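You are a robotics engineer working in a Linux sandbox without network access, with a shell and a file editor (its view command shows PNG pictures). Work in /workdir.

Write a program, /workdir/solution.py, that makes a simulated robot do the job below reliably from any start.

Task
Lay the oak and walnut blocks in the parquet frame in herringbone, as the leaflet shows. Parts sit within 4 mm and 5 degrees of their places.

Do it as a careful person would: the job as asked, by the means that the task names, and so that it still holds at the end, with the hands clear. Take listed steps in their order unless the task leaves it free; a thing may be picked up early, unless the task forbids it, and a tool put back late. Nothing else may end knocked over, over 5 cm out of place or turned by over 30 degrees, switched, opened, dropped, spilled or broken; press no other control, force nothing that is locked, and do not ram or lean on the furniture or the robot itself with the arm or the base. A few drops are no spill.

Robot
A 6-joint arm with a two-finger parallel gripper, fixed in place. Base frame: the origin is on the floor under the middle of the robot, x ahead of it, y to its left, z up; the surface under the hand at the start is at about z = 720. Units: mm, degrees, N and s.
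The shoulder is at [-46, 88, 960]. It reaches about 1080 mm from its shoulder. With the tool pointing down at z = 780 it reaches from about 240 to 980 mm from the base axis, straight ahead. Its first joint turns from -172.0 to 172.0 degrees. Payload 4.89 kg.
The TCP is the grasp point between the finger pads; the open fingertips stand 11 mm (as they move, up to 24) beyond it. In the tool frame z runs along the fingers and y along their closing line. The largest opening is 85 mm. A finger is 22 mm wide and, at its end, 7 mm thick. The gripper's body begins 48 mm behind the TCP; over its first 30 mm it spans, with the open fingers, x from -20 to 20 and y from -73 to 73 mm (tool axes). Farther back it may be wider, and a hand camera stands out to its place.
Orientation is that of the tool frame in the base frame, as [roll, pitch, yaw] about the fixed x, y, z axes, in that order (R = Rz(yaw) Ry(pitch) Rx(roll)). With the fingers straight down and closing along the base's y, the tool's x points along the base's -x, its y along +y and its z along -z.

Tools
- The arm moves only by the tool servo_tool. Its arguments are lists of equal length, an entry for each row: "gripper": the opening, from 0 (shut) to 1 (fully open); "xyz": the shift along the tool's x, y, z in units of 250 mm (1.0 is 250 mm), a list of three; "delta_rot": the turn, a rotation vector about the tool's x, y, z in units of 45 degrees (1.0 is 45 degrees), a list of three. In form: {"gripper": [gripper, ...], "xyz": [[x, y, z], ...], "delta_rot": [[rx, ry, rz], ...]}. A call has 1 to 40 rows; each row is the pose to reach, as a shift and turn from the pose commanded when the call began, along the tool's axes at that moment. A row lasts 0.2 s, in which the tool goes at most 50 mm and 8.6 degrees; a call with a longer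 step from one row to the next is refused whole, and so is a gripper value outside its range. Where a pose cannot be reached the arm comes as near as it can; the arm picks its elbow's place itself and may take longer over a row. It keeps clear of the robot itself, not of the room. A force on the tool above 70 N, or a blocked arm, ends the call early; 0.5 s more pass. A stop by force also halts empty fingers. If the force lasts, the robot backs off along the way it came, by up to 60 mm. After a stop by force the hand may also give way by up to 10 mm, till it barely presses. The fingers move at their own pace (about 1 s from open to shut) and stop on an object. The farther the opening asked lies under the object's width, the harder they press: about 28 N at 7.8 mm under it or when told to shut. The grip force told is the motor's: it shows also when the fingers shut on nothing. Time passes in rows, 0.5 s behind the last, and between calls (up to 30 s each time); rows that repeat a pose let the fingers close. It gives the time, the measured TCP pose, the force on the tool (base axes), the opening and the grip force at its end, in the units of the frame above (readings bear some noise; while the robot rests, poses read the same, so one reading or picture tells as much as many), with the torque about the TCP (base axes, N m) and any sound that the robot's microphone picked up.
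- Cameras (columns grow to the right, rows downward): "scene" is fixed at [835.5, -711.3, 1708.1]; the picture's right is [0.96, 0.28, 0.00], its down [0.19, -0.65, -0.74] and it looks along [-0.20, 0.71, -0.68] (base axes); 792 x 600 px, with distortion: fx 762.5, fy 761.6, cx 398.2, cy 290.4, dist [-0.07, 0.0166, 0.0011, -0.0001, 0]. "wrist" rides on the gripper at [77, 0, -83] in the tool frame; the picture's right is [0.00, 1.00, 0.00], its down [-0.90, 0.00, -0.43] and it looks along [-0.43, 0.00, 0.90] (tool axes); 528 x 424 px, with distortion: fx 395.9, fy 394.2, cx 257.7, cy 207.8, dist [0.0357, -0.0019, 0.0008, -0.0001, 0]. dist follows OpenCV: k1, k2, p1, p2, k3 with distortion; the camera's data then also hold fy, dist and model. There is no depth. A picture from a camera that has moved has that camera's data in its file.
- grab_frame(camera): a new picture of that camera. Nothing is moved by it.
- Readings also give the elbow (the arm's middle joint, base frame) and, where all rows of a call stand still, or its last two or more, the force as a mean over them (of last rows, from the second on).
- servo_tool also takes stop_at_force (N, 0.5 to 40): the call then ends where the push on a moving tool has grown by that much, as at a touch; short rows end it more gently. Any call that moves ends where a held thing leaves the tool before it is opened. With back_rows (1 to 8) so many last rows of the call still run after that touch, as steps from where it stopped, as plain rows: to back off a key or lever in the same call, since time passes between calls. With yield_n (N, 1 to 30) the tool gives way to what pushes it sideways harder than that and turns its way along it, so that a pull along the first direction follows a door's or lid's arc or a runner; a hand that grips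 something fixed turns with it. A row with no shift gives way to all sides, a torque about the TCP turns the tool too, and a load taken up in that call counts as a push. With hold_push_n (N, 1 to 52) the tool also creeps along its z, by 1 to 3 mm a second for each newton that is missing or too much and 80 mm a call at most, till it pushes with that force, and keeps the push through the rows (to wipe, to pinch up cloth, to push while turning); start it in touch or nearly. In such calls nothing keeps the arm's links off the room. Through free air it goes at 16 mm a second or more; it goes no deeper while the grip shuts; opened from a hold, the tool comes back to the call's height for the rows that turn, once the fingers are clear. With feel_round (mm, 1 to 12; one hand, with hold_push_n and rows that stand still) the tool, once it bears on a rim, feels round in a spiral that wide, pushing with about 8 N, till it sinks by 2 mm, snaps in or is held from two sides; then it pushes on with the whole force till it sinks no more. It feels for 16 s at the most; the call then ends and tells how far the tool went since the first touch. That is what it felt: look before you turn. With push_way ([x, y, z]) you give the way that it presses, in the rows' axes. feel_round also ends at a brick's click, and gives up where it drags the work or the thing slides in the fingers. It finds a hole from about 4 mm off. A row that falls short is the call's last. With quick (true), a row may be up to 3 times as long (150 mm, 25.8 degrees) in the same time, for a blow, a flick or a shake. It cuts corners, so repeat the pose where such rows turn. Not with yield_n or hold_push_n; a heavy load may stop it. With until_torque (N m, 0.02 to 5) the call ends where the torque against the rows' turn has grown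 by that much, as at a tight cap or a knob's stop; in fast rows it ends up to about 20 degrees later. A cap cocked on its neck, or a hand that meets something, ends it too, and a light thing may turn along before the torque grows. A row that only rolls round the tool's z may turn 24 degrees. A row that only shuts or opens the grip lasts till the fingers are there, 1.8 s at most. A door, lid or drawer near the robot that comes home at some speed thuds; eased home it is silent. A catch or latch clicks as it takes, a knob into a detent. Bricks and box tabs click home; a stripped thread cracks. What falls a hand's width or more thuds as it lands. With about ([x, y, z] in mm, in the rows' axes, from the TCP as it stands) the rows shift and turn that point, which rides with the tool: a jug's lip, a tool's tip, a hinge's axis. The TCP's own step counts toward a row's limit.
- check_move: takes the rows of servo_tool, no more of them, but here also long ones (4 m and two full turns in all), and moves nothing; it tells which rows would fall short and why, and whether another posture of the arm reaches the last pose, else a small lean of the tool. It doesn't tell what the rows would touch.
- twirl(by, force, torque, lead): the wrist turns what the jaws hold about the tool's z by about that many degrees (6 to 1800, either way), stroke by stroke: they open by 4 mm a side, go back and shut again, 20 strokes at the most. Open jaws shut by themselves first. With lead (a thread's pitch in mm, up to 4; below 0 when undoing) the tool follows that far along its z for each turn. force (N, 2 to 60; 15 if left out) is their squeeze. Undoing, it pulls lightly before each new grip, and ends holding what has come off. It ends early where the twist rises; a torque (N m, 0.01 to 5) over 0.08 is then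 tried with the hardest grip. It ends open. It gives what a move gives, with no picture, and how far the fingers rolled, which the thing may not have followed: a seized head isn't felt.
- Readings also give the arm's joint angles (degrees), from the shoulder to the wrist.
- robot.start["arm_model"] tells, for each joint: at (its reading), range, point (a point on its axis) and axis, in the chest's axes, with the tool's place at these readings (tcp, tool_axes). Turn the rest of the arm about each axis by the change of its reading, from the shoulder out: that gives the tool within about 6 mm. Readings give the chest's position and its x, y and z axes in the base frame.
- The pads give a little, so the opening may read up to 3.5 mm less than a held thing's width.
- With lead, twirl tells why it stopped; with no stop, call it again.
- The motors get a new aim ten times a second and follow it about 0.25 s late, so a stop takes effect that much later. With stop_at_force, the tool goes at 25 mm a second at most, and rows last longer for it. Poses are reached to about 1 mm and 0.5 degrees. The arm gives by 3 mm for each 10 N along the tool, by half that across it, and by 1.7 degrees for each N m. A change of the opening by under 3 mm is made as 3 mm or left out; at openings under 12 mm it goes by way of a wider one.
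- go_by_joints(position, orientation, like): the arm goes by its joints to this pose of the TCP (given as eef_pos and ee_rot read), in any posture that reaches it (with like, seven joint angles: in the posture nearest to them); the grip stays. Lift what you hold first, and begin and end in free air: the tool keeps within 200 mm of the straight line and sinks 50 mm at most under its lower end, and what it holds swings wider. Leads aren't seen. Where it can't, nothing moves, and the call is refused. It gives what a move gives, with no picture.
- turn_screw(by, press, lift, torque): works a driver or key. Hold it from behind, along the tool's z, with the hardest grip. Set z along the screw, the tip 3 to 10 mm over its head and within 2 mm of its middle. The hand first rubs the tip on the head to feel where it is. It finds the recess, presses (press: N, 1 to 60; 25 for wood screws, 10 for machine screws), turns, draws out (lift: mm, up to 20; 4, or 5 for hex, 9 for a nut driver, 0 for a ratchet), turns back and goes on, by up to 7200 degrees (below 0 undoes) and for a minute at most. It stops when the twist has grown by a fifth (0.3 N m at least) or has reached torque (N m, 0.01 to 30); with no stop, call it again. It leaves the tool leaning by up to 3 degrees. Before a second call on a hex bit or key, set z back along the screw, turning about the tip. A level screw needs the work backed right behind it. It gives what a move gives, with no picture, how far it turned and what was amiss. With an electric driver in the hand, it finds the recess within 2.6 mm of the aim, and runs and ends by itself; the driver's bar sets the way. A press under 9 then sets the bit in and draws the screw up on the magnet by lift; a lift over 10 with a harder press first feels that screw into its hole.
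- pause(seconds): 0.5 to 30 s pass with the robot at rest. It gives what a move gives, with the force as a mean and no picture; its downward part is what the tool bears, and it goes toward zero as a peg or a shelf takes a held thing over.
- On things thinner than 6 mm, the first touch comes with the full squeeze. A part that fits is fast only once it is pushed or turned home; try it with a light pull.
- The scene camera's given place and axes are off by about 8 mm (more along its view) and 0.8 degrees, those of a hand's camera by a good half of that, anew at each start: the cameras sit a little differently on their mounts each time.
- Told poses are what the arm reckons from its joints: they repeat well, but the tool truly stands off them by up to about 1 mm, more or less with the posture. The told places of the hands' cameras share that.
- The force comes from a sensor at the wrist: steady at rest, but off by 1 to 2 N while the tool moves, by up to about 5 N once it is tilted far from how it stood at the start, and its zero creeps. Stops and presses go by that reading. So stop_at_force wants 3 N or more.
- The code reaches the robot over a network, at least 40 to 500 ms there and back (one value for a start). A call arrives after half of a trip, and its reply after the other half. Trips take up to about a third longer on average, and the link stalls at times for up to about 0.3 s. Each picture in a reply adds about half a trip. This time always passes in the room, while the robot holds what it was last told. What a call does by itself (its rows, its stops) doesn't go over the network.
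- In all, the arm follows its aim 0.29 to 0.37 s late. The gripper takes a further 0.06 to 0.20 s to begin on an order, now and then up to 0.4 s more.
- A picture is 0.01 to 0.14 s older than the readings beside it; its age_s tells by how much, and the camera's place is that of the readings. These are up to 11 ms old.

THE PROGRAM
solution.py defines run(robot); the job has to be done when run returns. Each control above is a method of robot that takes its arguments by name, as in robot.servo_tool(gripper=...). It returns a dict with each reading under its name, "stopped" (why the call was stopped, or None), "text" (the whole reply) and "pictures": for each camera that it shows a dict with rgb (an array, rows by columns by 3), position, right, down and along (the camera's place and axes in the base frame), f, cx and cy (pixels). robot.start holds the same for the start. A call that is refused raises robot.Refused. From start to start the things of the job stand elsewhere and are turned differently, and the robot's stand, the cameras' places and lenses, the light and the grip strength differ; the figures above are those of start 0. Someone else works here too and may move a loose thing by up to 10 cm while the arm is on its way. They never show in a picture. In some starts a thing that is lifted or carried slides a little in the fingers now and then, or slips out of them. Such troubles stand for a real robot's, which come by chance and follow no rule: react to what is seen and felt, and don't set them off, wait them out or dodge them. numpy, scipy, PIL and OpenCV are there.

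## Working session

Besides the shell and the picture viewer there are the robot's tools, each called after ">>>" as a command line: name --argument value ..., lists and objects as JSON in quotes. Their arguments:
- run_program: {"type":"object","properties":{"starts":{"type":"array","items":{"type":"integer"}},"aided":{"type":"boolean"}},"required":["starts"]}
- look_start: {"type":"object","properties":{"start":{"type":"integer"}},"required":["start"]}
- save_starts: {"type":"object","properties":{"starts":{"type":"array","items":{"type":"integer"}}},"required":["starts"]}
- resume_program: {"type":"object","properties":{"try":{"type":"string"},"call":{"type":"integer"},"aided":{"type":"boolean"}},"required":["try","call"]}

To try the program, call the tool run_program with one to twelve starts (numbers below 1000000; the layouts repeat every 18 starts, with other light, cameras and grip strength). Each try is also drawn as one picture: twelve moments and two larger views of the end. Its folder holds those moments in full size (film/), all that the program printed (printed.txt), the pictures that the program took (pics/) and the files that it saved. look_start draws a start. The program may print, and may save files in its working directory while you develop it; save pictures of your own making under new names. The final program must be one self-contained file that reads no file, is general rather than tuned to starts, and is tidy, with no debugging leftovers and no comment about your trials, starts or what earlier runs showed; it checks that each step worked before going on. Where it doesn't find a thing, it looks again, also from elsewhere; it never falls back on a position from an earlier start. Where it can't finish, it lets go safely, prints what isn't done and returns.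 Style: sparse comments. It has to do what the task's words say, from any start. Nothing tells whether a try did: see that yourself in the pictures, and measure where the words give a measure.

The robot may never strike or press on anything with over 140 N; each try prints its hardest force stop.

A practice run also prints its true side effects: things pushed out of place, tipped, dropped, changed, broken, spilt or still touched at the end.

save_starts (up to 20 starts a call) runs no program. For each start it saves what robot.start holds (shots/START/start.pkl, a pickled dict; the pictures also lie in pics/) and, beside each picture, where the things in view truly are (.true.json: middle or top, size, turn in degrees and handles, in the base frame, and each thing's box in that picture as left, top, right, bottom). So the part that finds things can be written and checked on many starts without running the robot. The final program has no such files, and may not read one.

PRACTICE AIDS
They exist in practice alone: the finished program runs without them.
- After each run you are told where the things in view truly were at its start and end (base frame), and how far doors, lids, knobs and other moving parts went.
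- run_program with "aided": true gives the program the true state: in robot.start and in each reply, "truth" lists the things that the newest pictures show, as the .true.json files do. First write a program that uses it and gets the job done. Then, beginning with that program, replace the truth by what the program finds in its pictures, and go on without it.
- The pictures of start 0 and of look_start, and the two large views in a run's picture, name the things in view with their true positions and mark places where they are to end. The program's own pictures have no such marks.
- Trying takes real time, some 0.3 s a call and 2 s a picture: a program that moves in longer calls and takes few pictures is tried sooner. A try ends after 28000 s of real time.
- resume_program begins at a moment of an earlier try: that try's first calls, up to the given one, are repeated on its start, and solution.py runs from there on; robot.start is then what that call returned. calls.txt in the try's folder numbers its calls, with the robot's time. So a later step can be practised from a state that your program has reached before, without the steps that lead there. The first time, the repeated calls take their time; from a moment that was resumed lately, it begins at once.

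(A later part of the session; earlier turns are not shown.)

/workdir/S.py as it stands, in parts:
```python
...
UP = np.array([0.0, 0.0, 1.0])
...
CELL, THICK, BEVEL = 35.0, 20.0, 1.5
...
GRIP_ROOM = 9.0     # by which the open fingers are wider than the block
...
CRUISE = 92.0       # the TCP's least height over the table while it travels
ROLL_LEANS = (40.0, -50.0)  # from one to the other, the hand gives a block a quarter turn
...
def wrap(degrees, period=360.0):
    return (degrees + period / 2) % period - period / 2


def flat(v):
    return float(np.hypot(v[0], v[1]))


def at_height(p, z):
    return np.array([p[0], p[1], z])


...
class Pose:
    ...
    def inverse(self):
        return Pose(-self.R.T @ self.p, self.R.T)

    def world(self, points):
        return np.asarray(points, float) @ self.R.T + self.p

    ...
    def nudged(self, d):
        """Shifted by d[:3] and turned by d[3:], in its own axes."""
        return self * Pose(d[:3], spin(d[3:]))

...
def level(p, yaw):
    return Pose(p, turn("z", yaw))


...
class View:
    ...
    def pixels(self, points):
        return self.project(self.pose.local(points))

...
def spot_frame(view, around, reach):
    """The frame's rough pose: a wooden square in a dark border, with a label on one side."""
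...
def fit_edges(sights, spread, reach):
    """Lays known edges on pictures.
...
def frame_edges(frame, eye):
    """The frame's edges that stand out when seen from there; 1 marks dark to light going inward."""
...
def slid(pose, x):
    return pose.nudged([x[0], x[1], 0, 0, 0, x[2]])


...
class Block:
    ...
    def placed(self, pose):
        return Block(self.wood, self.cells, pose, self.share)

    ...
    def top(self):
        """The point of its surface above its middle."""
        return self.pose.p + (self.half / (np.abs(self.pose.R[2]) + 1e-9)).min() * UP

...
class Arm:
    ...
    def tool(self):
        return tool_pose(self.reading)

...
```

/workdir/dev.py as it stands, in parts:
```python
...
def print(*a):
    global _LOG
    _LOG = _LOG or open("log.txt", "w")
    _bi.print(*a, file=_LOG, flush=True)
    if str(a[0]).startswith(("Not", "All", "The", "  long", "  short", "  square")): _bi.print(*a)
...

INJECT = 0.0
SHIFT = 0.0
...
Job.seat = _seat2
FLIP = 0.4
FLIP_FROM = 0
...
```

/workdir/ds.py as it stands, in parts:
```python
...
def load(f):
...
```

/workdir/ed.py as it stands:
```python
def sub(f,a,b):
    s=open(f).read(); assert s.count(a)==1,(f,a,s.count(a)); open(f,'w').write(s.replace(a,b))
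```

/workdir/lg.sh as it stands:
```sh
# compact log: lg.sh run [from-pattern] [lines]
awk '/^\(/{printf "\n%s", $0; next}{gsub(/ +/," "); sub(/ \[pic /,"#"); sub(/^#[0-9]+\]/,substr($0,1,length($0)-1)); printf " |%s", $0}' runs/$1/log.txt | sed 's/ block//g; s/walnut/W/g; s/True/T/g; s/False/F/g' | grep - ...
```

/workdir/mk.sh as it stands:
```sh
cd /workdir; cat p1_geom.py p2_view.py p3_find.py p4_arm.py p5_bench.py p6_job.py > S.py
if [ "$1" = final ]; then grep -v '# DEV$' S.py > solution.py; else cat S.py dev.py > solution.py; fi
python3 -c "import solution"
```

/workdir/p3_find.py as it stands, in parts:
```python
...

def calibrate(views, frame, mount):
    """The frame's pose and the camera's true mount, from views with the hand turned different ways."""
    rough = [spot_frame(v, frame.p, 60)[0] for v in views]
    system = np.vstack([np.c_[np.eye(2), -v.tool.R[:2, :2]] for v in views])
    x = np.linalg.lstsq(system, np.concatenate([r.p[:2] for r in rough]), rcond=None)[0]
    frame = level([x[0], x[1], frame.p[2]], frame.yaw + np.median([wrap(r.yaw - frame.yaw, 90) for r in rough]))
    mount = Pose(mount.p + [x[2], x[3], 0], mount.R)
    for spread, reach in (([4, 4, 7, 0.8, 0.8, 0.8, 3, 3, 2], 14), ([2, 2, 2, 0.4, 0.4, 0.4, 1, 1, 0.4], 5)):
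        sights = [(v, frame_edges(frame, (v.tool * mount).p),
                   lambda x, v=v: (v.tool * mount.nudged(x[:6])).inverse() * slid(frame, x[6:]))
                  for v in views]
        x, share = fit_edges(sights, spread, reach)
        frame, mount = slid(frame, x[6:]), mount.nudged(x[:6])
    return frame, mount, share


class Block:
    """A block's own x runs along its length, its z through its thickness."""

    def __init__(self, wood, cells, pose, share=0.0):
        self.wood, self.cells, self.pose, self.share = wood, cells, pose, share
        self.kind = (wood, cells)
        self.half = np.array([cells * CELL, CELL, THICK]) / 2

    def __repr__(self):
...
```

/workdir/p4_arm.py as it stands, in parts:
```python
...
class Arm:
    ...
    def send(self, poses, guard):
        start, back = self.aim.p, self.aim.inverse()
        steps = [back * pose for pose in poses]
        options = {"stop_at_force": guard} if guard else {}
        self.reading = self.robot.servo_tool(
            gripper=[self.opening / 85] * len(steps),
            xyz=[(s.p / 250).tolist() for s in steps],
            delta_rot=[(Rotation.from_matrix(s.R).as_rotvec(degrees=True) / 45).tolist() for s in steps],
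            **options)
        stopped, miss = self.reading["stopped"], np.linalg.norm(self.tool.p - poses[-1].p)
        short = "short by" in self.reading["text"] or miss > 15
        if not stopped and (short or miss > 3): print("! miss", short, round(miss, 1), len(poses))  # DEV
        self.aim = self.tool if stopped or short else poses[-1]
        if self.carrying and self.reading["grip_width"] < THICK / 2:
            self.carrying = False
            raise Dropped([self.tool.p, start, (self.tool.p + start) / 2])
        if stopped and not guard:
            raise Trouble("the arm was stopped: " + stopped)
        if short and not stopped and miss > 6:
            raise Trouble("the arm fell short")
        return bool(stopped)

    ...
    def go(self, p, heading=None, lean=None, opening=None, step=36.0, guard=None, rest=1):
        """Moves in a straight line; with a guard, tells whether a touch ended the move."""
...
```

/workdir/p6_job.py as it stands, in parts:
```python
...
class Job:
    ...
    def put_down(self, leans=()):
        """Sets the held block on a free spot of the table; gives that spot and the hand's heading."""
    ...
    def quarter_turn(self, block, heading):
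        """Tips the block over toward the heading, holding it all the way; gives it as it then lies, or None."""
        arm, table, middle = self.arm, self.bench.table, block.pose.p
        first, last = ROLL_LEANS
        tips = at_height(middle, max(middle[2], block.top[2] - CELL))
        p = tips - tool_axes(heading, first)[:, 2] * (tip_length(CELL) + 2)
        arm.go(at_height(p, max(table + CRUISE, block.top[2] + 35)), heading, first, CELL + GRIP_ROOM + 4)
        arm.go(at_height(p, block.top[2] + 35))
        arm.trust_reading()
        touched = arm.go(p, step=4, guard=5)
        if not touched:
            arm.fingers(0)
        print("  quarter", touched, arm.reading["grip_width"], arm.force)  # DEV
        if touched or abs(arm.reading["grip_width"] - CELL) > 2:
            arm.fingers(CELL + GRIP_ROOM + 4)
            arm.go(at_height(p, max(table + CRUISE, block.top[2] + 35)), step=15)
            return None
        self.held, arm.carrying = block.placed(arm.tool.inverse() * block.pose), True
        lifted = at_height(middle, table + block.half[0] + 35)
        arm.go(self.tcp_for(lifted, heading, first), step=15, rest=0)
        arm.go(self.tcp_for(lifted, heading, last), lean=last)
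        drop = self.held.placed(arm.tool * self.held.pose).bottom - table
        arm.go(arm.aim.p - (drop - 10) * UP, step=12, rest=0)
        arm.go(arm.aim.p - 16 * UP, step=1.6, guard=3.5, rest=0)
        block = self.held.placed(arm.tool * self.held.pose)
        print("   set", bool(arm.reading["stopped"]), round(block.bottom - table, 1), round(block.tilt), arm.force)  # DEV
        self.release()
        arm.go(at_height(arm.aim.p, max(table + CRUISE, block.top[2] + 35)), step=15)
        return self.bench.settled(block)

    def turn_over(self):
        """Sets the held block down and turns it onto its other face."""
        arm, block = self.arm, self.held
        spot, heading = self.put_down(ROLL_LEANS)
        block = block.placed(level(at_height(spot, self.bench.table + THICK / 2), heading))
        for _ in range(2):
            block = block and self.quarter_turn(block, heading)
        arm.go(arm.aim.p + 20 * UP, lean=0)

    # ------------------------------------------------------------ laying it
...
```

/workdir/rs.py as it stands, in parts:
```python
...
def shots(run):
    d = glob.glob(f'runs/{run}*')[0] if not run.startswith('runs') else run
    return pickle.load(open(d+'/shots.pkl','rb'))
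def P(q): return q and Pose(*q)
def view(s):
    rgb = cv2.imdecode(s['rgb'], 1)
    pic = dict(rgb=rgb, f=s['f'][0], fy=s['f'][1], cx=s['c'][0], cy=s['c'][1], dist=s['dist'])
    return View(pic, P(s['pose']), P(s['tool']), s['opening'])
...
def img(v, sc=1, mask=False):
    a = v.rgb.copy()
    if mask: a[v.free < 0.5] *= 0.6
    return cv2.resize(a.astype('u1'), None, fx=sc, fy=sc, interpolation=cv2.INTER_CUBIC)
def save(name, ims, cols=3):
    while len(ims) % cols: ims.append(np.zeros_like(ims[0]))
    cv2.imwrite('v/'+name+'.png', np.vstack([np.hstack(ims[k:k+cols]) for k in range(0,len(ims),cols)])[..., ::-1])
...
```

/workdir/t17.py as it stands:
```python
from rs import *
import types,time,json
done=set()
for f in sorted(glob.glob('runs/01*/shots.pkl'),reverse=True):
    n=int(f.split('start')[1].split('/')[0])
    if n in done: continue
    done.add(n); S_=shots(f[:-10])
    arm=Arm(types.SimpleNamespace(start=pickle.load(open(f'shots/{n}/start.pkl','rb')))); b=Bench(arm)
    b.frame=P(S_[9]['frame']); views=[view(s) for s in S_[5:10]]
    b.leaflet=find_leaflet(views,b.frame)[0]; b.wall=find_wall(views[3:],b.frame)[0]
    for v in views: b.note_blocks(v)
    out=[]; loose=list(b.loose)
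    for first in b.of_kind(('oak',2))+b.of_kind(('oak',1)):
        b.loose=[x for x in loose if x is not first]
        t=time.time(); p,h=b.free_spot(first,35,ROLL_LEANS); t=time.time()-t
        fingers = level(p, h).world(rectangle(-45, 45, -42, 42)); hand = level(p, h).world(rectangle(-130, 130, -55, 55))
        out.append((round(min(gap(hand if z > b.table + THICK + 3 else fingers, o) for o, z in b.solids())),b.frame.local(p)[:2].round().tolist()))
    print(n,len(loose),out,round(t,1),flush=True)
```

```bash
cd /workdir && python3 - <<'E'
from ed import sub
sub('p6_job.py','''        arm.go(at_height(p, max(table + CRUISE, block.top[2] + 35)), heading, first, CELL + GRIP_ROOM + 4)
''','''        arm.go(at_height(p, arm.aim.p[2]), heading, first, CELL + GRIP_ROOM + 4)
''')
sub('p6_job.py','''            arm.go(at_height(p, max(table + CRUISE, block.top[2] + 35)), step=15)
''','')
sub('p6_job.py','''        arm.go(at_height(arm.aim.p, max(table + CRUISE, block.top[2] + 35)), step=15)
''','')
sub('p6_job.py','''        arm, block = self.arm, self.held
        spot, heading = self.put_down(ROLL_LEANS)
        block = block.placed(level(at_height(spot, self.bench.table + THICK / 2), heading))
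        for _ in range(2):
            block = block and self.quarter_turn(block, heading)
        arm.go(arm.aim.p + 20 * UP, lean=0)
''','''        arm, table, block = self.arm, self.bench.table, self.held
        high = table + max(CRUISE, 2 * block.half[0] + 35)
        spot, heading = self.put_down(ROLL_LEANS)
        block = block.placed(level(at_height(spot, table + THICK / 2), heading))
        for _ in range(2):
            block = block and self.quarter_turn(block, heading)
            arm.go(at_height(arm.aim.p, high), step=15)
        arm.go(arm.aim.p + 20 * UP, lean=0)
''')
sub('p4_arm.py','''        if self.carrying and self.reading["grip_width"] < THICK / 2:
''','''        if self.carrying and (self.reading["grip_width"] < THICK / 2 or "left the tool" in (stopped or "")):
''')
sub('t17.py',"shots/{n}/","shots/{n%18}/")
sub('dev.py','FLIP = 0.4','FLIP = 0.25')
sub('dev.py','INJECT = 0.0','INJECT = 0.2')
E
bash mk.sh; python3 t17.py | cut -c1-150
```

```text
112 16 [(38, [-320.0, -40.0]), (12, [-340.0, -120.0]), (12, [-340.0, -120.0]), (12, [-340.0, -120.0])] 1.7
11 16 [(25, [-340.0, -100.0]), (11, [-360.0, -20.0]), (22, [-260.0, -120.0]), (-1, [-180.0, -120.0])] 1.8
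104 16 [(29, [-340.0, -100.0]), (-2, [280.0, -80.0]), (0, [-200.0, -160.0]), (-2, [280.0, -80.0])] 2.3
7 16 [(46, [-300.0, -80.0]), (3, [340.0, -60.0]), (3, [340.0, -60.0]), (3, [340.0, -60.0])] 2.5
3 16 [(17, [320.0, -20.0]), (17, [-300.0, -40.0]), (17, [320.0, -20.0]), (17, [320.0, -20.0])] 2.1
0 16 [(51, [-300.0, 0.0]), (39, [-300.0, 40.0]), (49, [-320.0, -0.0]), (36, [-300.0, -20.0])] 2.2
17 16 [(18, [-360.0, -60.0]), (8, [-320.0, -40.0]), (26, [-320.0, -0.0]), (8, [-320.0, -40.0])] 1.8
15 16 [(14, [-320.0, -60.0]), (15, [-200.0, -80.0]), (14, [-320.0, -60.0]), (14, [-320.0, -60.0])] 2.0
14 16 [(29, [-340.0, -100.0]), (-3, [280.0, -80.0]), (-1, [-200.0, -160.0]), (-3, [280.0, -80.0])] 2.4
13 16 [(14, [-300.0, -60.0]), (18, [-280.0, 120.0]), (-2, [-280.0, -60.0]), (7, [-320.0, 20.0])] 1.6
16 16 [(12, [-340.0, -60.0]), (12, [-340.0, -60.0]), (12, [-340.0, -60.0]), (29, [-340.0, -60.0])] 2.0
8 16 [(45, [-320.0, -20.0]), (25, [-200.0, -100.0]), (25, [-200.0, -100.0]), (30, [-220.0, 0.0])] 1.8
2 16 [(26, [-340.0, -20.0]), (40, [-260.0, -140.0]), (26, [-340.0, -20.0]), (26, [-340.0, -20.0])] 2.2
12 16 [(33, [-280.0, -40.0]), (15, [-260.0, -80.0]), (20, [-240.0, -20.0]), (15, [-260.0, -80.0])] 1.8
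1 16 [(24, [260.0, -120.0]), (36, [-320.0, -120.0]), (24, [260.0, -120.0]), (24, [260.0, -120.0])] 1.9
9 16 [(22, [360.0, -60.0]), (48, [-340.0, 0.0]), (32, [-320.0, -140.0]), (22, [360.0, -60.0])] 1.7
10 16 [(25, [-360.0, -60.0]), (18, [200.0, -120.0]), (27, [-300.0, -140.0]), (18, [200.0, -120.0])] 1.5
```

>>> run_program --starts '[104,131,114]' --aided true

```text
start 104: the program ran to its end; ended at 2567 s after 1291 calls; force stops 0; side effects: none; picture: runs/020_start104/film.png
truly, at the start (base frame, mm): short oak block middle [253.0, 597.0, 730.0], turned -15.0 degrees; square oak block middle [300.0, 450.0, 730.0], turned 0.0 degrees; long walnut block middle [641.0, 151.0, 730.0], turned -56.0 degrees; long walnut block middle [823.0, 101.0, 730.0], turned -153.0 degrees; long walnut block middle [761.0, 208.0, 730.0], turned -12.0 degrees; short walnut block middle [720.0, 63.0, 730.0], turned 130.0 degrees; square walnut block middle [1027.0, 270.0, 730.0], turned 174.0 degrees; square oak block middle [542.0, 732.0, 730.0], turned 71.0 degrees; short oak block middle [394.0, 789.0, 730.0], turned -3.0 degrees; long oak block middle [382.0, 468.0, 730.0], turned -50.0 degrees; long oak block middle [456.0, 554.0, 730.0], turned -28.0 degrees; long oak block middle [349.0, 637.0, 730.0], turned -46.0 degrees; long oak block middle [493.0, 629.0, 730.0], turned -62.0 degrees; square walnut block middle [809.0, 290.0, 730.0], turned 173.0 degrees; short walnut block middle [902.0, 202.0, 730.0], turned 170.0 degrees; long walnut block middle [958.0, 381.0, 730.0], turned 34.0 degrees
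truly, at the end (base frame, mm): short oak block middle [611.0, 500.0, 750.0], turned -45.0 degrees; square oak block middle [722.0, 390.0, 750.0], turned 135.0 degrees; long walnut block middle [574.0, 439.0, 750.0], turned 45.0 degrees; long walnut block middle [525.0, 439.0, 750.0], turned -135.0 degrees; long walnut block middle [624.0, 439.0, 750.0], turned 45.0 degrees; short walnut block middle [661.0, 427.0, 750.0], turned -135.0 degrees; square walnut block middle [550.0, 315.0, 750.0], turned -135.0 degrees; square oak block middle [575.0, 488.0, 750.0], turned 135.0 degrees; short oak block middle [686.0, 377.0, 750.0], turned 135.0 degrees; long oak block middle [649.0, 365.0, 750.0], turned 135.0 degrees; long oak block middle [599.0, 365.0, 750.0], turned -45.0 degrees; long oak block middle [501.0, 364.0, 750.0], turned 135.0 degrees; long oak block middle [550.0, 365.0, 750.0], turned 135.0 degrees; square walnut block middle [698.0, 415.0, 750.0], turned 45.0 degrees; short walnut block middle [587.0, 303.0, 750.0], turned -135.0 degrees; long walnut block middle [625.0, 291.0, 750.0], turned 45.0 degrees
All 16 blocks are laid.
time 2566.3 creep [-0.2  0.3] 0.18
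worst xy, z, yaw, tilt [1.5 0.  0.4 0. ]

start 131: the program ran to its end; ended at 2897 s after 1433 calls; force stops 0; side effects: none; picture: runs/020_start131/film.png
truly, at the start (base frame, mm): short oak block middle [342.0, 329.0, 730.0], turned 149.0 degrees; square oak block middle [211.0, 491.0, 730.0], turned -102.0 degrees; long walnut block middle [750.0, 38.0, 730.0], turned 12.0 degrees; long walnut block middle [923.0, 187.0, 730.0], turned -149.0 degrees; long walnut block middle [624.0, 69.0, 730.0], turned 73.0 degrees; short walnut block middle [674.0, -59.0, 730.0], turned 112.0 degrees; square walnut block middle [811.0, 109.0, 730.0], turned 52.0 degrees; square oak block middle [316.0, 639.0, 730.0], turned -161.0 degrees; short oak block middle [279.0, 557.0, 730.0], turned 80.0 degrees; long oak block middle [502.0, 510.0, 730.0], turned -34.0 degrees; long oak block middle [253.0, 421.0, 730.0], turned -144.0 degrees; long oak block middle [383.0, 455.0, 730.0], turned -53.0 degrees; long oak block middle [444.0, 684.0, 730.0], turned -18.0 degrees; square walnut block middle [873.0, 11.0, 730.0], turned 130.0 degrees; short walnut block middle [826.0, -61.0, 730.0], turned 59.0 degrees; long walnut block middle [810.0, 214.0, 730.0], turned -47.0 degrees
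truly, at the end (base frame, mm): short oak block middle [577.0, 394.0, 750.0], turned 135.0 degrees; square oak block middle [540.0, 382.0, 750.0], turned -45.0 degrees; long walnut block middle [491.0, 333.0, 750.0], turned 45.0 degrees; long walnut block middle [589.0, 185.0, 750.0], turned -135.0 degrees; long walnut block middle [540.0, 333.0, 750.0], turned 45.0 degrees; short walnut block middle [626.0, 321.0, 750.0], turned -135.0 degrees; square walnut block middle [663.0, 308.0, 750.0], turned 45.0 degrees; square oak block middle [688.0, 283.0, 750.0], turned -45.0 degrees; short oak block middle [651.0, 271.0, 750.0], turned -45.0 degrees; long oak block middle [614.0, 259.0, 750.0], turned -45.0 degrees; long oak block middle [515.0, 259.0, 750.0], turned -45.0 degrees; long oak block middle [564.0, 259.0, 750.0], turned 135.0 degrees; long oak block middle [466.0, 259.0, 750.0], turned -45.0 degrees; square walnut block middle [514.0, 208.0, 750.0], turned -135.0 degrees; short walnut block middle [552.0, 197.0, 750.0], turned 45.0 degrees; long walnut block middle [589.0, 333.0, 750.0], turned 45.0 degrees
All 16 blocks are laid.
time 2896.6 creep [0.1 0.3] -0.02
worst xy, z, yaw, tilt [2.4 0.  0.3 0. ]

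start 114: the program ran to its end; ended at 748 s after 347 calls; force stops 0; side effects: none; picture: runs/020_start114/film.png
truly, at the start (base frame, mm): short oak block middle [266.0, 560.0, 730.0], turned 128.0 degrees; square oak block middle [353.0, 532.0, 730.0], turned 152.0 degrees; long walnut block middle [663.0, 66.0, 730.0], turned 19.0 degrees; long walnut block middle [722.0, 145.0, 730.0], turned -51.0 degrees; long walnut block middle [792.0, 228.0, 730.0], turned 79.0 degrees; short walnut block middle [779.0, -58.0, 730.0], turned 172.0 degrees; square walnut block middle [906.0, 162.0, 730.0], turned 68.0 degrees; square oak block middle [609.0, 572.0, 730.0], turned 33.0 degrees; short oak block middle [596.0, 681.0, 730.0], turned 138.0 degrees; long oak block middle [393.0, 612.0, 730.0], turned -57.0 degrees; long oak block middle [428.0, 444.0, 730.0], turned -39.0 degrees; long oak block middle [519.0, 523.0, 730.0], turned -57.0 degrees; long oak block middle [382.0, 373.0, 730.0], turned -58.0 degrees; square walnut block middle [853.0, 289.0, 730.0], turned -135.0 degrees; short walnut block middle [844.0, 3.0, 730.0], turned -67.0 degrees; long walnut block middle [761.0, 384.0, 730.0], turned 131.0 degrees
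truly, at the end (base frame, mm): short oak block middle [542.0, 660.0, 730.0], turned -45.0 degrees; square oak block middle [353.0, 532.0, 730.0], turned 152.0 degrees; long walnut block middle [663.0, 66.0, 730.0], turned 19.0 degrees; long walnut block middle [722.0, 145.0, 730.0], turned -51.0 degrees; long walnut block middle [792.0, 228.0, 730.0], turned 79.0 degrees; short walnut block middle [779.0, -58.0, 730.0], turned 172.0 degrees; square walnut block middle [906.0, 162.0, 730.0], turned 68.0 degrees; square oak block middle [627.0, 575.0, 730.0], turned -114.0 degrees; short oak block middle [592.0, 377.0, 750.0], turned 168.0 degrees; long oak block middle [393.0, 612.0, 730.0], turned -57.0 degrees; long oak block middle [428.0, 444.0, 730.0], turned -39.0 degrees; long oak block middle [519.0, 523.0, 730.0], turned -57.0 degrees; long oak block middle [382.0, 373.0, 730.0], turned -58.0 degrees; square walnut block middle [853.0, 289.0, 730.0], turned -135.0 degrees; short walnut block middle [844.0, 3.0, 730.0], turned -67.0 degrees; long walnut block middle [761.0, 384.0, 730.0], turned 131.0 degrees
Not done, as a block would not go in. Still to lay:
  short oak block at column 1, row 1
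  square oak block at column 1, row 2
  long walnut block at column 2, row 2
  long walnut block at column 3, row 1
  long walnut block at column 1, row 3
  short walnut block at column 4, row 1
  square walnut block at column 5, row 1
  square oak block at column 6, row 1
  short oak block at column 5, row 2
  long oak block at column 4, row 3
  long oak block at column 3, row 4
  long oak block at column 2, row 5
  long oak block at column 1, row 6
  square walnut block at column 4, row 6
  short walnut block at column 5, row 5
  long walnut block at column 6, row 4
time 748.0 creep [0.  0.2] 0.04
worst xy, z, yaw, tilt [398.3  20.   86.    0. ]
```

```bash
cd /workdir; bash lg.sh 020_start114 . 40 380; grep -h "^! " runs/020_start1[03]*/log.txt | cut -c1-40 | sort | uniq -c | sort -rn | head -30
```

```text
('oak', 0, 0, 2) 0.0 |#0 | spot [598. 316. 740.] -45 0.78 0.38 |#1 |#2 |#3 |#4 |frame [599.3 318.6 740.6] -45.0 [ 77.8 5. -85. ] 0.77 |#5 |#6 |#7 |#8 |#9 |survey 16 [133. 243. -20.] 0.24 []
('oak', 0, 0, 2) 39.2 |#10 | again short oak [-4.3 -0.4 0. ] 0.98 oak | grip short oak [599.9 679.8 730.6] T 35.0 F 34.8 [0.3 0.4 0.2]
('oak', 0, 0, 2) 49.5 |#11 |#12 |#13 | held [0.1 2.1 0.3] [-0. -0.4 -0.1] 0.98 0.98 | underside -0.39 [] | side F 0 |#14 | held [-0.1 0.5 0.1] [-0. -0.1 0.3] 0.91 0.93 | hover [-0. 1.] 0.16 0.39 |! dropped short oak [588. 350. 883.]
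('oak', 0, 0, 2) 69.6 |#15 | frame [-0.2 0.4] 0.04 0.87 |#16 |#17 |#18 | stray short oak [590.3 376.6 754. ] 4 -12 0.8 0.85 | truth [([592.0, 377.0, 750.0], 168.0, 0)] | stray short oak [590.3 376.6 754. ] 4 -12 0.8 0.85 | truth [([592.0, 377.0, 750.0], 168.0, 0)] |#19 |#20 |#21 | stray short oak [588.8 376.1 751. ] 2 -12 0.77 0.87 | truth [([592.0, 377.0, 750.0], 168.0, 0)] | 
('oak', 0, 0, 2) 123.6 |#23 |#24 |! dropped short oak [261. 562. 823.]
('oak', 0, 0, 2) 132.7 |#25 | frame [0.1 0. ] -0.05 0.86 |#26 |#27 |#28 | stray short oak [259.9 559.7 736.5] 4 -56 0.97 1.0 | truth [([260.0, 561.0, 730.0], 124.0, 0)] | stray long W [385.3 604.9 749.4] 24 -57 0.84 0.62 | truth [] | stray short oak [374.9 620.1 748.8] 21 -59 0.69 0.78 | truth [([260.0, 561.0, 730.0], 124.0, 0)] | stray long W [385.3 604.9 749.4] 24 -57 0.84 0.
('oak', 0, 0, 2) 176.4 |! dropped short oak [260. 562. 812.]
('oak', 0, 0, 2) 178.1 |#30 | frame [-0.5 -0.3] 0.03 0.85 |#31 |#32 |#33 | stray short oak [243.5 548.9 736.3] 5 85 0.98 1.06 | truth [([244.0, 550.0, 730.0], 86.0, 0)] | stray long W [384.7 604.8 747.9] 18 -57 0.85 0.56 | truth [] | stray short oak [394.1 459. 767.4] 86 -42 0.78 0.75 | truth [([244.0, 550.0, 730.0], 86.0, 0)] | stray long W [384.7 604.8 747.9] 18 -57 0.85 0.56
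('oak', 0, 0, 2) 226.1 | put down [585. 673. 741.] -1
('oak', 0, 0, 2) 242.8 |#35 | frame [0.5 0.2] -0.03 0.86 |#36 |#37 |#38 | stray short oak [584.4 672.6 734.2] 2 14 0.96 1.06 | truth [([585.0, 674.0, 730.0], 14.0, 0)] | stray long W [664.9 562.8 988.5] 26 5 0.73 0.51 | truth [] | stray short oak [517.8 545. 757.4] 17 -59 0.66 0.8 | truth [([585.0, 674.0, 730.0], 14.0, 0)] | stray long W [664.9 562.8 988.5] 26 5 0.73 0.51 | tru
('oak', 0, 0, 2) 285.8 | put down [543. 658. 741.] -1
('oak', 0, 0, 2) 300.0 |#40 | frame [ 0. -0.4] 0.07 0.86 |#41 |#42 |#43 | stray short oak [542.4 661.4 732.3] 3 -46 0.87 1.05 | truth [([542.0, 660.0, 730.0], -45.0, 0)] | stray long W [649.8 554.7 964.5] 25 -2 0.93 0.51 | truth [] | stray short oak [514.8 537.6 751.7] 16 -56 0.57 0.83 | truth [([542.0, 660.0, 730.0], -45.0, 0)] |#44 | again long W [ 2.2 -1.3 0.3] 0.35 oak
('oak', 0, 0, 2) 332.5 |#45 | frame [-0.1 0.4] -0.01 0.87 |#46 |#47 |#48 | stray short oak [535.7 506.9 752. ] 20 -58 0.52 0.82 | truth [] | stray square oak [609.4 571.6 736. ] 3 31 0.99 0.94 | truth [([609.0, 572.0, 730.0], 33.0, 0)] | stray short oak [546.1 649.2 748.7] 3 -45 0.77 0.82 | truth [] |#49 | again square oak [-0.6 2.8 -0. ] 0.98 oak | grip square oak [607.4 573.7
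('oak', 0, 0, 2) 368.1 | put down [628. 574. 741.] -2
('oak', 0, 0, 2) 382.0 |#50 | frame [-0.1 -0.1] -0.04 0.87 |#51 |#52 |#53 | stray short oak [545. 650.9 748.6] 5 -44 0.66 0.77 | truth [([542.0, 660.0, 730.0], -45.0, 0)] | stray square oak [626.9 574.6 740.2] 22 154 0.96 0.98 | truth [([627.0, 575.0, 730.0], -24.0, 0)] | stray short oak [545.6 649.5 751.4] 8 -43 0.65 0.77 | truth [([542.0, 660.0, 730.0], -45.0, 0)] |#54 | agai
('oak', 0, 0, 2) 418.2 | put down [628. 573. 741.] -5
('oak', 0, 0, 2) 431.7 |#55 | frame [-0.4 0.2] 0.05 0.88 |#56 |#57 |#58 | stray short oak [534.6 508.7 750.2] 16 -57 0.54 0.82 | truth [([542.0, 660.0, 730.0], -45.0, 0)] | stray square oak [627.5 576.2 735.8] 4 -115 0.95 0.97 | truth [([628.0, 575.0, 730.0], -24.0, 0)] | stray short oak [534.6 508.7 750.2] 16 -57 0.54 0.82 | truth [([542.0, 660.0, 730.0], -45.0, 0)] |#59 | aga
('oak', 0, 0, 2) 464.3 | put down [627. 574. 741.] 1
('oak', 0, 0, 2) 476.6 |#60 | frame [ 0.7 -0.3] 0.03 0.87 |#61 |#62 |#63 | stray short oak [544.8 650.2 748.6] 4 -45 0.66 0.8 | truth [([542.0, 660.0, 730.0], -45.0, 0)] | stray square oak [626.5 575.8 736. ] 2 65 0.95 0.98 | truth [([627.0, 575.0, 730.0], -24.0, 0)] | stray short oak [544.7 651.3 747.1] 3 -45 0.68 0.79 | truth [([542.0, 660.0, 730.0], -45.0, 0)] |#64 | again s
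('oak', 0, 0, 2) 508.5 | put down [627. 573. 741.] 0
('oak', 0, 0, 2) 520.9 |#65 | frame [-0.1 0. ] -0.05 0.87 |#66 |#67 |#68 | stray short oak [545.6 648.4 753.2] 8 -44 0.64 0.78 | truth [([542.0, 660.0, 730.0], -45.0, 0)] | stray square oak [626.5 572.8 741.2] 21 -24 0.93 0.96 | truth [([627.0, 574.0, 730.0], -24.0, 0)] | stray short oak [544.2 651. 747.4] 3 -45 0.68 0.79 | truth [([542.0, 660.0, 730.0], -45.0, 0)] |#69 | again
('oak', 0, 0, 2) 551.6 | put down [628. 573. 741.] -5
('oak', 0, 0, 2) 564.3 |#70 | frame [-0.3 0. ] 0.02 0.87 |#71 |#72 |#73 | stray short oak [545.1 651.6 747.5] 4 -45 0.68 0.78 | truth [([542.0, 660.0, 730.0], -45.0, 0)] | stray square oak [627.7 575.4 735. ] 7 -113 0.94 0.98 | truth [([628.0, 575.0, 730.0], -24.0, 0)] | stray short oak [517. 543. 756.7] 87 -56 0.48 0.78 | truth [([542.0, 660.0, 730.0], -45.0, 0)] |#74 | again 
('oak', 0, 0, 2) 597.0 | put down [627. 574. 741.] 0
('oak', 0, 0, 2) 611.9 |#75 | frame [ 0.5 -0. ] 0.03 0.88 |#76 |#77 |#78 | stray short oak [544.4 650.5 748.1] 4 -45 0.67 0.78 | truth [([542.0, 660.0, 730.0], -45.0, 0)] | stray square oak [627.5 574.3 735.2] 5 64 0.94 0.97 | truth [([628.0, 574.0, 730.0], -114.0, 0)] | stray short oak [545.3 650.3 749.7] 5 -44 0.65 0.78 | truth [([542.0, 660.0, 730.0], -45.0, 0)] |#79 | again
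('oak', 0, 0, 2) 642.1 | put down [627. 573. 741.] -4
('oak', 0, 0, 2) 654.4 |#80 | frame [-0.5 -0.1] -0.04 0.87 |#81 |#82 |#83 | stray short oak [535.2 508.5 751.1] 16 -58 0.54 0.81 | truth [([542.0, 660.0, 730.0], -45.0, 0)] | stray square oak [625.7 574.7 739.7] 20 -26 0.92 0.95 | truth [([626.0, 576.0, 730.0], -114.0, 0)] | stray short oak [534.9 508.4 750.6] 16 -58 0.54 0.82 | truth [([542.0, 660.0, 730.0], -45.0, 0)] |#84 | 
('oak', 0, 0, 2) 686.0 | put down [627. 573. 741.] -4
('oak', 0, 0, 2) 699.3 |#85 | frame [0.2 0.2] -0.0 0.87 |#86 |#87 |#88 | stray short oak [545. 650.9 748.3] 5 -45 0.67 0.8 | truth [([542.0, 660.0, 730.0], -45.0, 0)] | stray square oak [627.7 574.6 736.9] 3 63 0.95 0.95 | truth [([628.0, 574.0, 730.0], -114.0, 0)] | stray short oak [545.5 650.4 749.8] 6 -44 0.66 0.79 | truth [([542.0, 660.0, 730.0], -45.0, 0)] |#89 | again squ
('oak', 0, 0, 2) 732.0 | put down [628. 573. 741.] -1 |Not done, as a would not go in. Still to lay: | short oak at column 1, row 1 | square oak at column 1, row 2 | long W at column 2, row 2 | long W at column 3, row 1 | long W at column 1, row 3 | short W at column 4, row 1 | square W at column 5, row 1 | square oak at column 6, row 1 | short oak at column 5, row 2 | long oak
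      1 ! trouble the arm fell short
      1 ! miss True 7.0 9
      1 ! miss True 2.7 13
      1 ! miss False 3.3 26
      1 ! dropped square walnut block [705. 406.
      1 ! dropped square oak block [690. 278. 81
      1 ! dropped square oak block [596. 492. 81
      1 ! dropped square oak block [343. 360. 82
      1 ! dropped square oak block [341. 363. 82
      1 ! dropped short oak block [583. 515. 816
      1 ! dropped long walnut block [814. 216. 8
      1 ! dropped long walnut block [746. 241. 8
      1 ! dropped long walnut block [649. 296. 8
      1 ! dropped long walnut block [572. 443. 8
      1 ! dropped long walnut block [535. 282. 8
      1 ! dropped long walnut block [465. 339. 8
      1 ! dropped long walnut block [328. 354. 8
      1 ! dropped long oak block [453. 298. 815.
      1 ! dropped long oak block [262. 411. 813.
      1 ! dropped long oak block [254. 422. 813.
```

```bash
cd /workdir && grep -h "^frame" runs/0*/log.txt | awk '{print $NF}' | sort | uniq -c | tr '\n' ';'; cat > t19.py <<'E'
from rs import *
S_=shots('runs/020_start114'); fr=P(S_[5]['frame']); m=P(S_[5]['tool']).inverse()*P(S_[5]['pose'])
ims=[]
for k in (1,2,3,4):
    v=view(S_[k]); v.pose=v.tool*m; a=img(v,1.5)
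    for p,q,_ in frame_edges(fr,v.pose.p):
        px=(v.pixels(fr.world(np.linspace(p,q,14)))+0.5)*1.5-0.5
        for u in px: cv2.circle(a,tuple((u*16).round().astype(int)),16,(0,255,0),-1,cv2.LINE_AA,4)
    ims.append(a)
save('a',ims,2)
E
python3 t19.py
```

```text
      1 0.77;      1 0.89;      6 0.9;      2 0.91;      2 0.92;      5 0.93;      3 0.94;      4 0.95;      5 0.96;      5 0.97;      1 0.98;      3 0.99;
```

View /workdir/v/a.png

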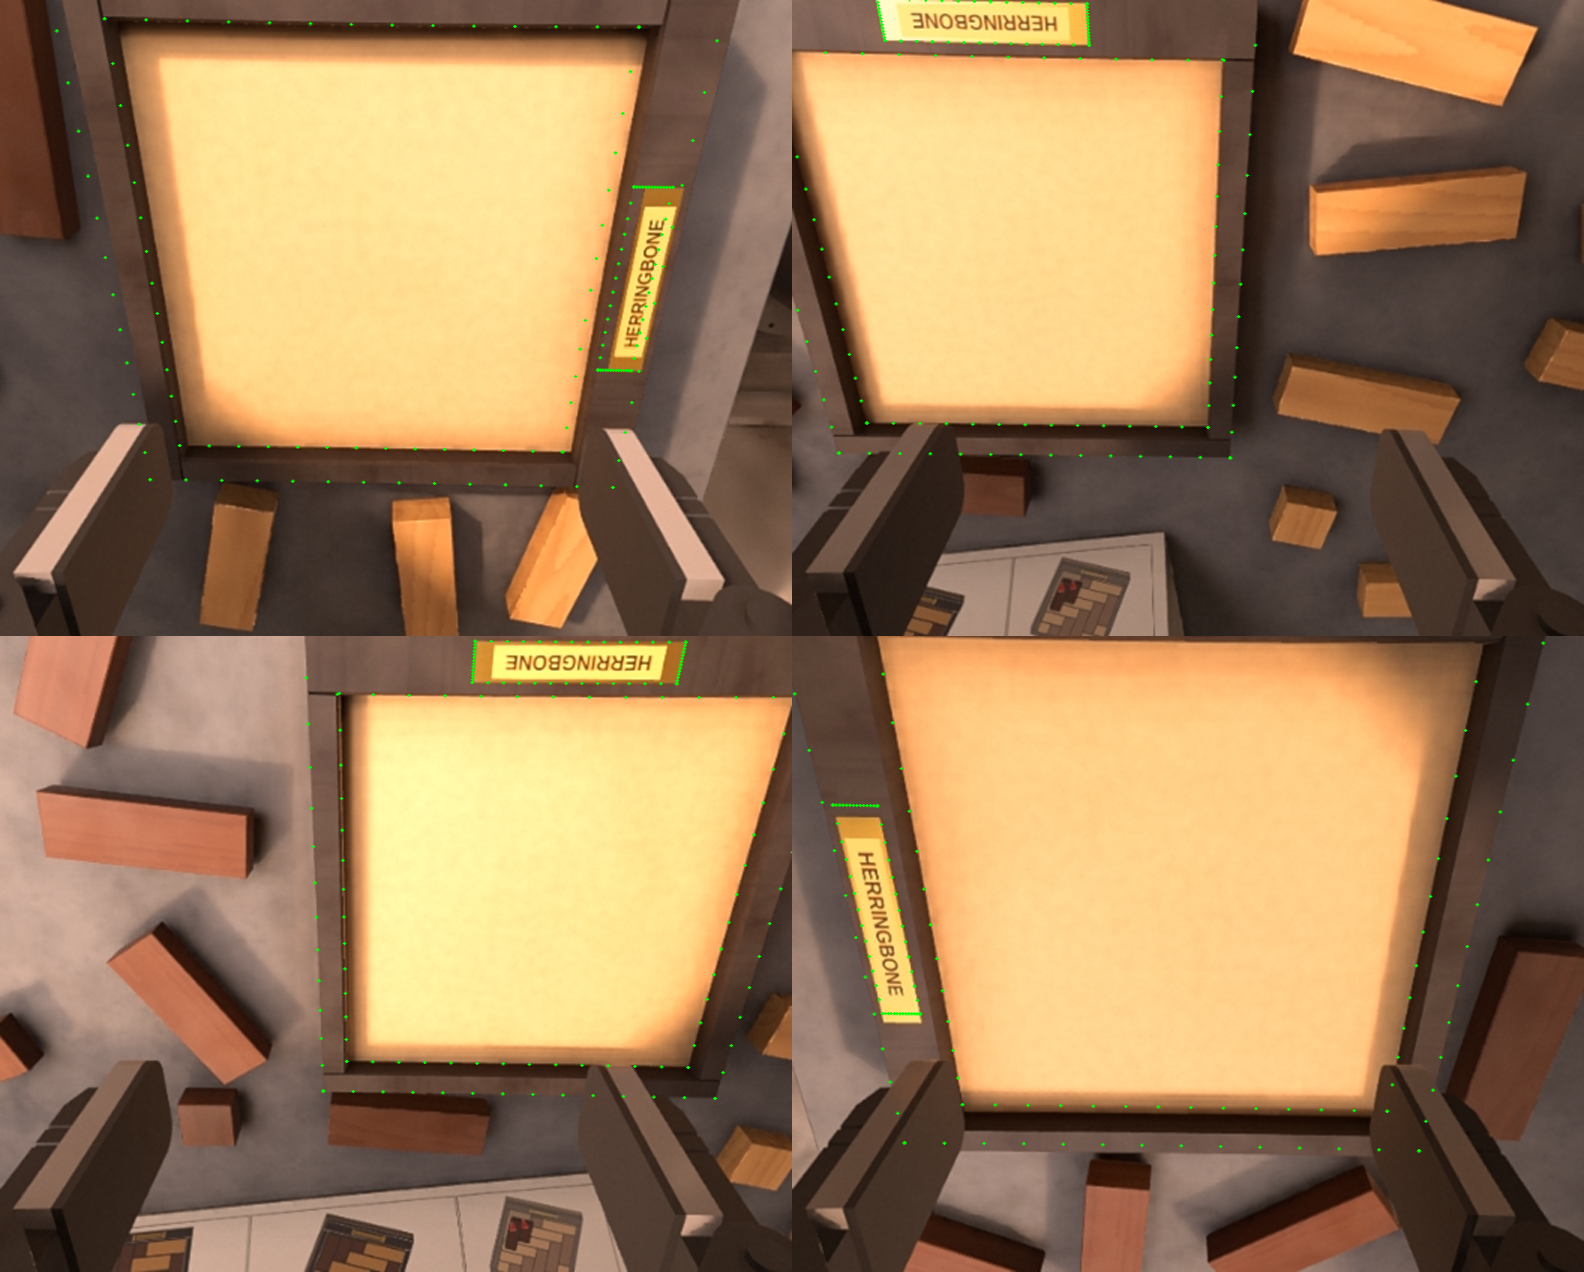

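```bash
cd /workdir && cat > t20.py <<'E'
from rs import *
import sys,time,os
from multiprocessing import Pool
def sets():
    if os.path.exists('cal.pkl'): return pickle.load(open('cal.pkl','rb'))
    out=[]; seen=set()
    for f in sorted(glob.glob('runs/*/shots.pkl'),reverse=True):
        n=int(f.split('start')[1].split('/')[0])
        if n in seen or f<'runs/009': continue
        try: S_=shots(f[:-10])
        except EOFError: continue
        if len(S_)<6: continue
        seen.add(n); out.append((n,S_[1:6]))
    pickle.dump(out,open('cal.pkl','wb')); return out
def calibrate2(views, frame, mount):
    rough = [spot_frame(v, frame.p, 60)[0] for v in views]
    system = np.vstack([np.c_[np.eye(2), -v.tool.R[:2, :2]] for v in views])
    x = np.linalg.lstsq(system, np.concatenate([r.p[:2] for r in rough]), rcond=None)[0]
    frame = level([x[0], x[1], frame.p[2]], frame.yaw + np.median([wrap(r.yaw - frame.yaw, 90) for r in rough]))
    def refined(frame, mount):
        for spread, reach in (([4, 4, 7, 0.8, 0.8, 0.8, 3, 3, 2], 14), ([2, 2, 2, 0.4, 0.4, 0.4, 1, 1, 0.4], 5)):
            sights = [(v, frame_edges(frame, (v.tool * mount).p),
                       lambda x, v=v: (v.tool * mount.nudged(x[:6])).inverse() * slid(frame, x[6:]))
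                      for v in views]
            x, share = fit_edges(sights, spread, reach)
            frame, mount = slid(frame, x[6:]), mount.nudged(x[:6])
        return frame, mount, share
    res=[]
    for z in (0,-8,8):
        r=refined(frame, Pose(mount.p + [x[2], x[3], 0], mount.R).nudged([0,0,z,0,0,0]))
        res.append(r)
    best=max(res,key=lambda r:r[2]); res.append(refined(*best[:2]))
    return res
def one(a):
    n,S_=a; out=[]
    m0=P(S_[0]['tool']).inverse()*P(S_[0]['pose']); fr=P(S_[0]['frame']); vs=[view(s) for s in S_[:4]]
    t=time.time(); res=calibrate2(vs,fr,m0); best=max(res,key=lambda r:r[2]); d=m0.inverse()*best[1]
    return n,[round(r[2],2) for r in res],d.p.round(1),Rotation.from_matrix(d.R).as_rotvec(degrees=True).round(1),round(time.time()-t,1)
if __name__=='__main__':
    for r in Pool(2).imap(one,sets()): print(*r)
E
OMP_NUM_THREADS=1 OPENBLAS_NUM_THREADS=1 python3 t20.py
```

```text
131 [0.9, 0.9, 0.9, 0.9] [ 1.1 -3.5 -3.3] [-0.2 -0.1 -0.1] 0.8
114 [0.77, 0.93, 0.93, 0.93] [ 3.4 -1.2 -3.4] [ 0.  -0.2 -0.7] 0.9
104 [0.96, 0.82, 0.96, 0.96] [ 4.6 -1.4  4.2] [-0.2 -0.  -0.2] 0.8
112 [0.99, 0.49, 0.99, 0.99] [ 0.4 -0.9 10.4] [-0.3 -0.1 -0.4] 0.8
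11 [0.95, 0.65, 0.95, 0.95] [ 1.8 -1.4  8.2] [ 0.2 -0.4  0.2] 0.8
7 [0.99, 0.99, 0.99, 0.99] [-2.2 -2.1  4.5] [-0.3 -0.  -0.5] 0.8
3 [0.96, 0.96, 0.96, 0.96] [-4.7  1.1 -8.3] [0.1 0.2 0.3] 0.8
0 [0.94, 0.94, 0.94, 0.94] [-4.6 -0.   3.2] [-0.2 -0.1  0.4] 0.8
17 [0.95, 0.95, 0.95, 0.95] [ 0.6  0.9 -8.6] [0.6 0.1 0.2] 0.8
15 [0.9, 0.9, 0.9, 0.9] [  2.1  -6.4 -15.4] [ 0.2 -0.5  0.3] 0.8
14 [0.98, 0.46, 0.98, 0.98] [-1.6 -6.2  8.7] [-0.  -0.1 -0. ] 0.8
13 [0.93, 0.93, 0.93, 0.93] [-0.4 -2.1 -4.2] [-0.4 -0.2 -0.1] 0.8
16 [0.95, 0.95, 0.95, 0.95] [-0.6 -7.5 -2.9] [-0.5 -0.4  0.3] 0.8
8 [0.91, 0.91, 0.91, 0.91] [ 2.1  0.2 -7.3] [ 0.4  0.3 -0.1] 0.8
2 [0.92, 0.92, 0.92, 0.92] [ 1.3 -1.5 -4. ] [ 0.1  0.2 -0.3] 0.8
12 [0.97, 0.97, 0.97, 0.97] [-0.8 -0.1  1.5] [-0.1 -0.3 -0.2] 0.8
1 [0.94, 0.95, 0.95, 0.94] [-5.8  4.3 -7. ] [-0.2 -0.6  0.4] 0.8
9 [0.95, 0.95, 0.95, 0.95] [-0.3 -2.6 -1.7] [-0.8 -0.   0.7] 0.8
10 [0.97, 0.6, 0.83, 0.97] [-4.3 -3.2  7.2] [ 0.2 -0.2  0.1] 0.8
```

```bash
cd /workdir && python3 - <<'E'
from ed import sub
s=open('p3_find.py').read()
a,b=s.index('def calibrate('),s.index('class Block:')
s=s[:a]+'''def fit_mount(views, frame, mount):
    for spread, reach in (([4, 4, 6, 0.8, 0.8, 0.8, 3, 3, 2], 14), ([2, 2, 2, 0.4, 0.4, 0.4, 1, 1, 0.4], 5)):
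        sights = [(v, frame_edges(frame, (v.tool * mount).p),
                   lambda x, v=v: (v.tool * mount.nudged(x[:6])).inverse() * slid(frame, x[6:]))
                  for v in views]
        x, share = fit_edges(sights, spread, reach)
        frame, mount = slid(frame, x[6:]), mount.nudged(x[:6])
    return frame, mount, share


def calibrate(views, frame, mount):
    """The frame's pose and the camera's true mount, from views with the hand turned different ways."""
    rough = [spot_frame(v, frame.p, 60)[0] for v in views]
    system = np.vstack([np.c_[np.eye(2), -v.tool.R[:2, :2]] for v in views])
    x = np.linalg.lstsq(system, np.concatenate([r.p[:2] for r in rough]), rcond=None)[0]
    frame = level([x[0], x[1], frame.p[2]], frame.yaw + np.median([wrap(r.yaw - frame.yaw, 90) for r in rough]))
    fits = [fit_mount(views, frame, Pose(mount.p + [x[2], x[3], z], mount.R)) for z in range(-20, 21, 5)]
    for _ in range(2):
        fits.append(fit_mount(views, *max(fits, key=lambda fit: fit[2])[:2]))
    return max(fits, key=lambda fit: fit[2])


'''+s[b:]
open('p3_find.py','w').write(s)
E
bash mk.sh; cat > t21.py <<'E'
from t20 import *
def one(a):
    n,S_=a; out=[]; rng=np.random.default_rng(n)
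    m0=P(S_[0]['tool']).inverse()*P(S_[0]['pose']); fr=P(S_[0]['frame']); vs=[view(s) for s in S_[:4]]
    f,m,sh=calibrate(vs,fr,m0); errs=[]
    for k in range(8):
        mp=m.nudged(rng.normal(size=6)*[4.5,4.5,10,0.6,0.6,0.6])
        for v in vs: v.pose=v.tool*mp
        f2,m2,s2=calibrate(vs,slid(fr,rng.normal(size=3)*[4,4,1]),mp)
        errs.append((round(s2,2),round(float(np.linalg.norm(m2.p-m.p)),1),round(flat(f2.p-f.p),1)))
    return n,round(sh,2),min(e[0] for e in errs),max(e[1] for e in errs),max(e[2] for e in errs)
if __name__=='__main__':
    for r in Pool(2).imap(one,sets()): print(*r)
E
time OMP_NUM_THREADS=1 OPENBLAS_NUM_THREADS=1 python3 t21.py
```

```text
131 0.9 0.75 5.7 5.2
114 0.93 0.74 6.4 9.1
104 0.96 0.77 8.4 8.7
112 0.99 0.99 0.3 0.0
11 0.95 0.95 0.3 0.0
7 0.99 0.99 0.4 0.0
3 0.96 0.96 0.5 0.1
0 0.94 0.67 0.5 12.6
17 0.95 0.95 0.6 0.0
15 0.9 0.9 0.2 0.0
14 0.98 0.84 3.5 3.2
13 0.93 0.93 0.3 0.0
16 0.95 0.95 0.1 0.0
8 0.91 0.91 0.1 0.0
2 0.92 0.74 9.2 8.5
12 0.97 0.97 0.4 0.0
1 0.95 0.95 0.0 0.0
9 0.95 0.95 0.3 0.0
10 0.98 0.98 0.3 0.0
real	2m34.949s
user	4m37.121s
sys	0m15.588s
```

```bash
cd /workdir && python3 - <<'E'
from ed import sub
s=open('p3_find.py').read()
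a,b=s.index('def calibrate('),s.index('class Block:')
s=s[:a]+'''def seeming_frame(view, around):
    """Where one picture alone puts the frame, at whatever height."""
    fits = []
    for z in range(-24, 25, 8):
        rough = spot_frame(view, around.p + z * UP, 60)[0]
        rough = level(rough.p, around.yaw + wrap(rough.yaw - around.yaw, 90))
        sight = (view, frame_edges(rough, view.pose.p), lambda x: view.pose.inverse() * rough.nudged(x))
        x, share = fit_edges([sight], [4, 4, 6, 0.7, 0.7, 2.5], 14)
        fits.append((share, rough.nudged(x)))
    return max(fits, key=lambda fit: fit[0])[1]


def calibrate(views, frame, mount):
    """The frame's pose and the camera's true mount, from views with the hand turned different ways."""
    seen = [seeming_frame(v, frame) for v in views]
    system = np.vstack([np.c_[np.eye(3)[:, :2], -v.tool.R] for v in views])
    x = np.linalg.lstsq(system, np.concatenate([s.p - frame.p for s in seen]), rcond=None)[0]
    frame = level(frame.p + [x[0], x[1], 0], frame.yaw + np.median([wrap(s.yaw - frame.yaw) for s in seen]))
    fits = [fit_mount(views, frame, Pose(mount.p + x[2:], mount.R).nudged([0, 0, z, 0, 0, 0])) for z in (0, -4, 4)]
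    fits.append(fit_mount(views, *max(fits, key=lambda fit: fit[2])[:2]))
    return max(fits, key=lambda fit: fit[2])


'''+s[b:]
open('p3_find.py','w').write(s)
E
bash mk.sh; time OMP_NUM_THREADS=1 OPENBLAS_NUM_THREADS=1 python3 t21.py
```

```text
131 0.9 0.9 0.0 0.0
114 0.93 0.93 0.0 0.0
104 0.96 0.96 0.0 0.0
112 0.99 0.99 0.0 0.0
11 0.95 0.95 0.0 0.0
7 0.99 0.99 0.0 0.0
3 0.96 0.96 0.0 0.0
0 0.95 0.94 0.0 0.0
17 0.95 0.95 0.0 0.0
15 0.9 0.9 0.0 0.0
14 0.98 0.98 0.0 0.0
13 0.93 0.93 0.0 0.0
16 0.95 0.95 0.0 0.0
8 0.91 0.91 0.0 0.0
2 0.92 0.92 0.2 0.0
12 0.97 0.97 0.0 0.0
1 0.95 0.95 0.0 0.0
9 0.95 0.95 0.0 0.0
10 0.98 0.98 0.4 0.1
real	4m59.888s
user	9m19.114s
sys	0m6.279s
```

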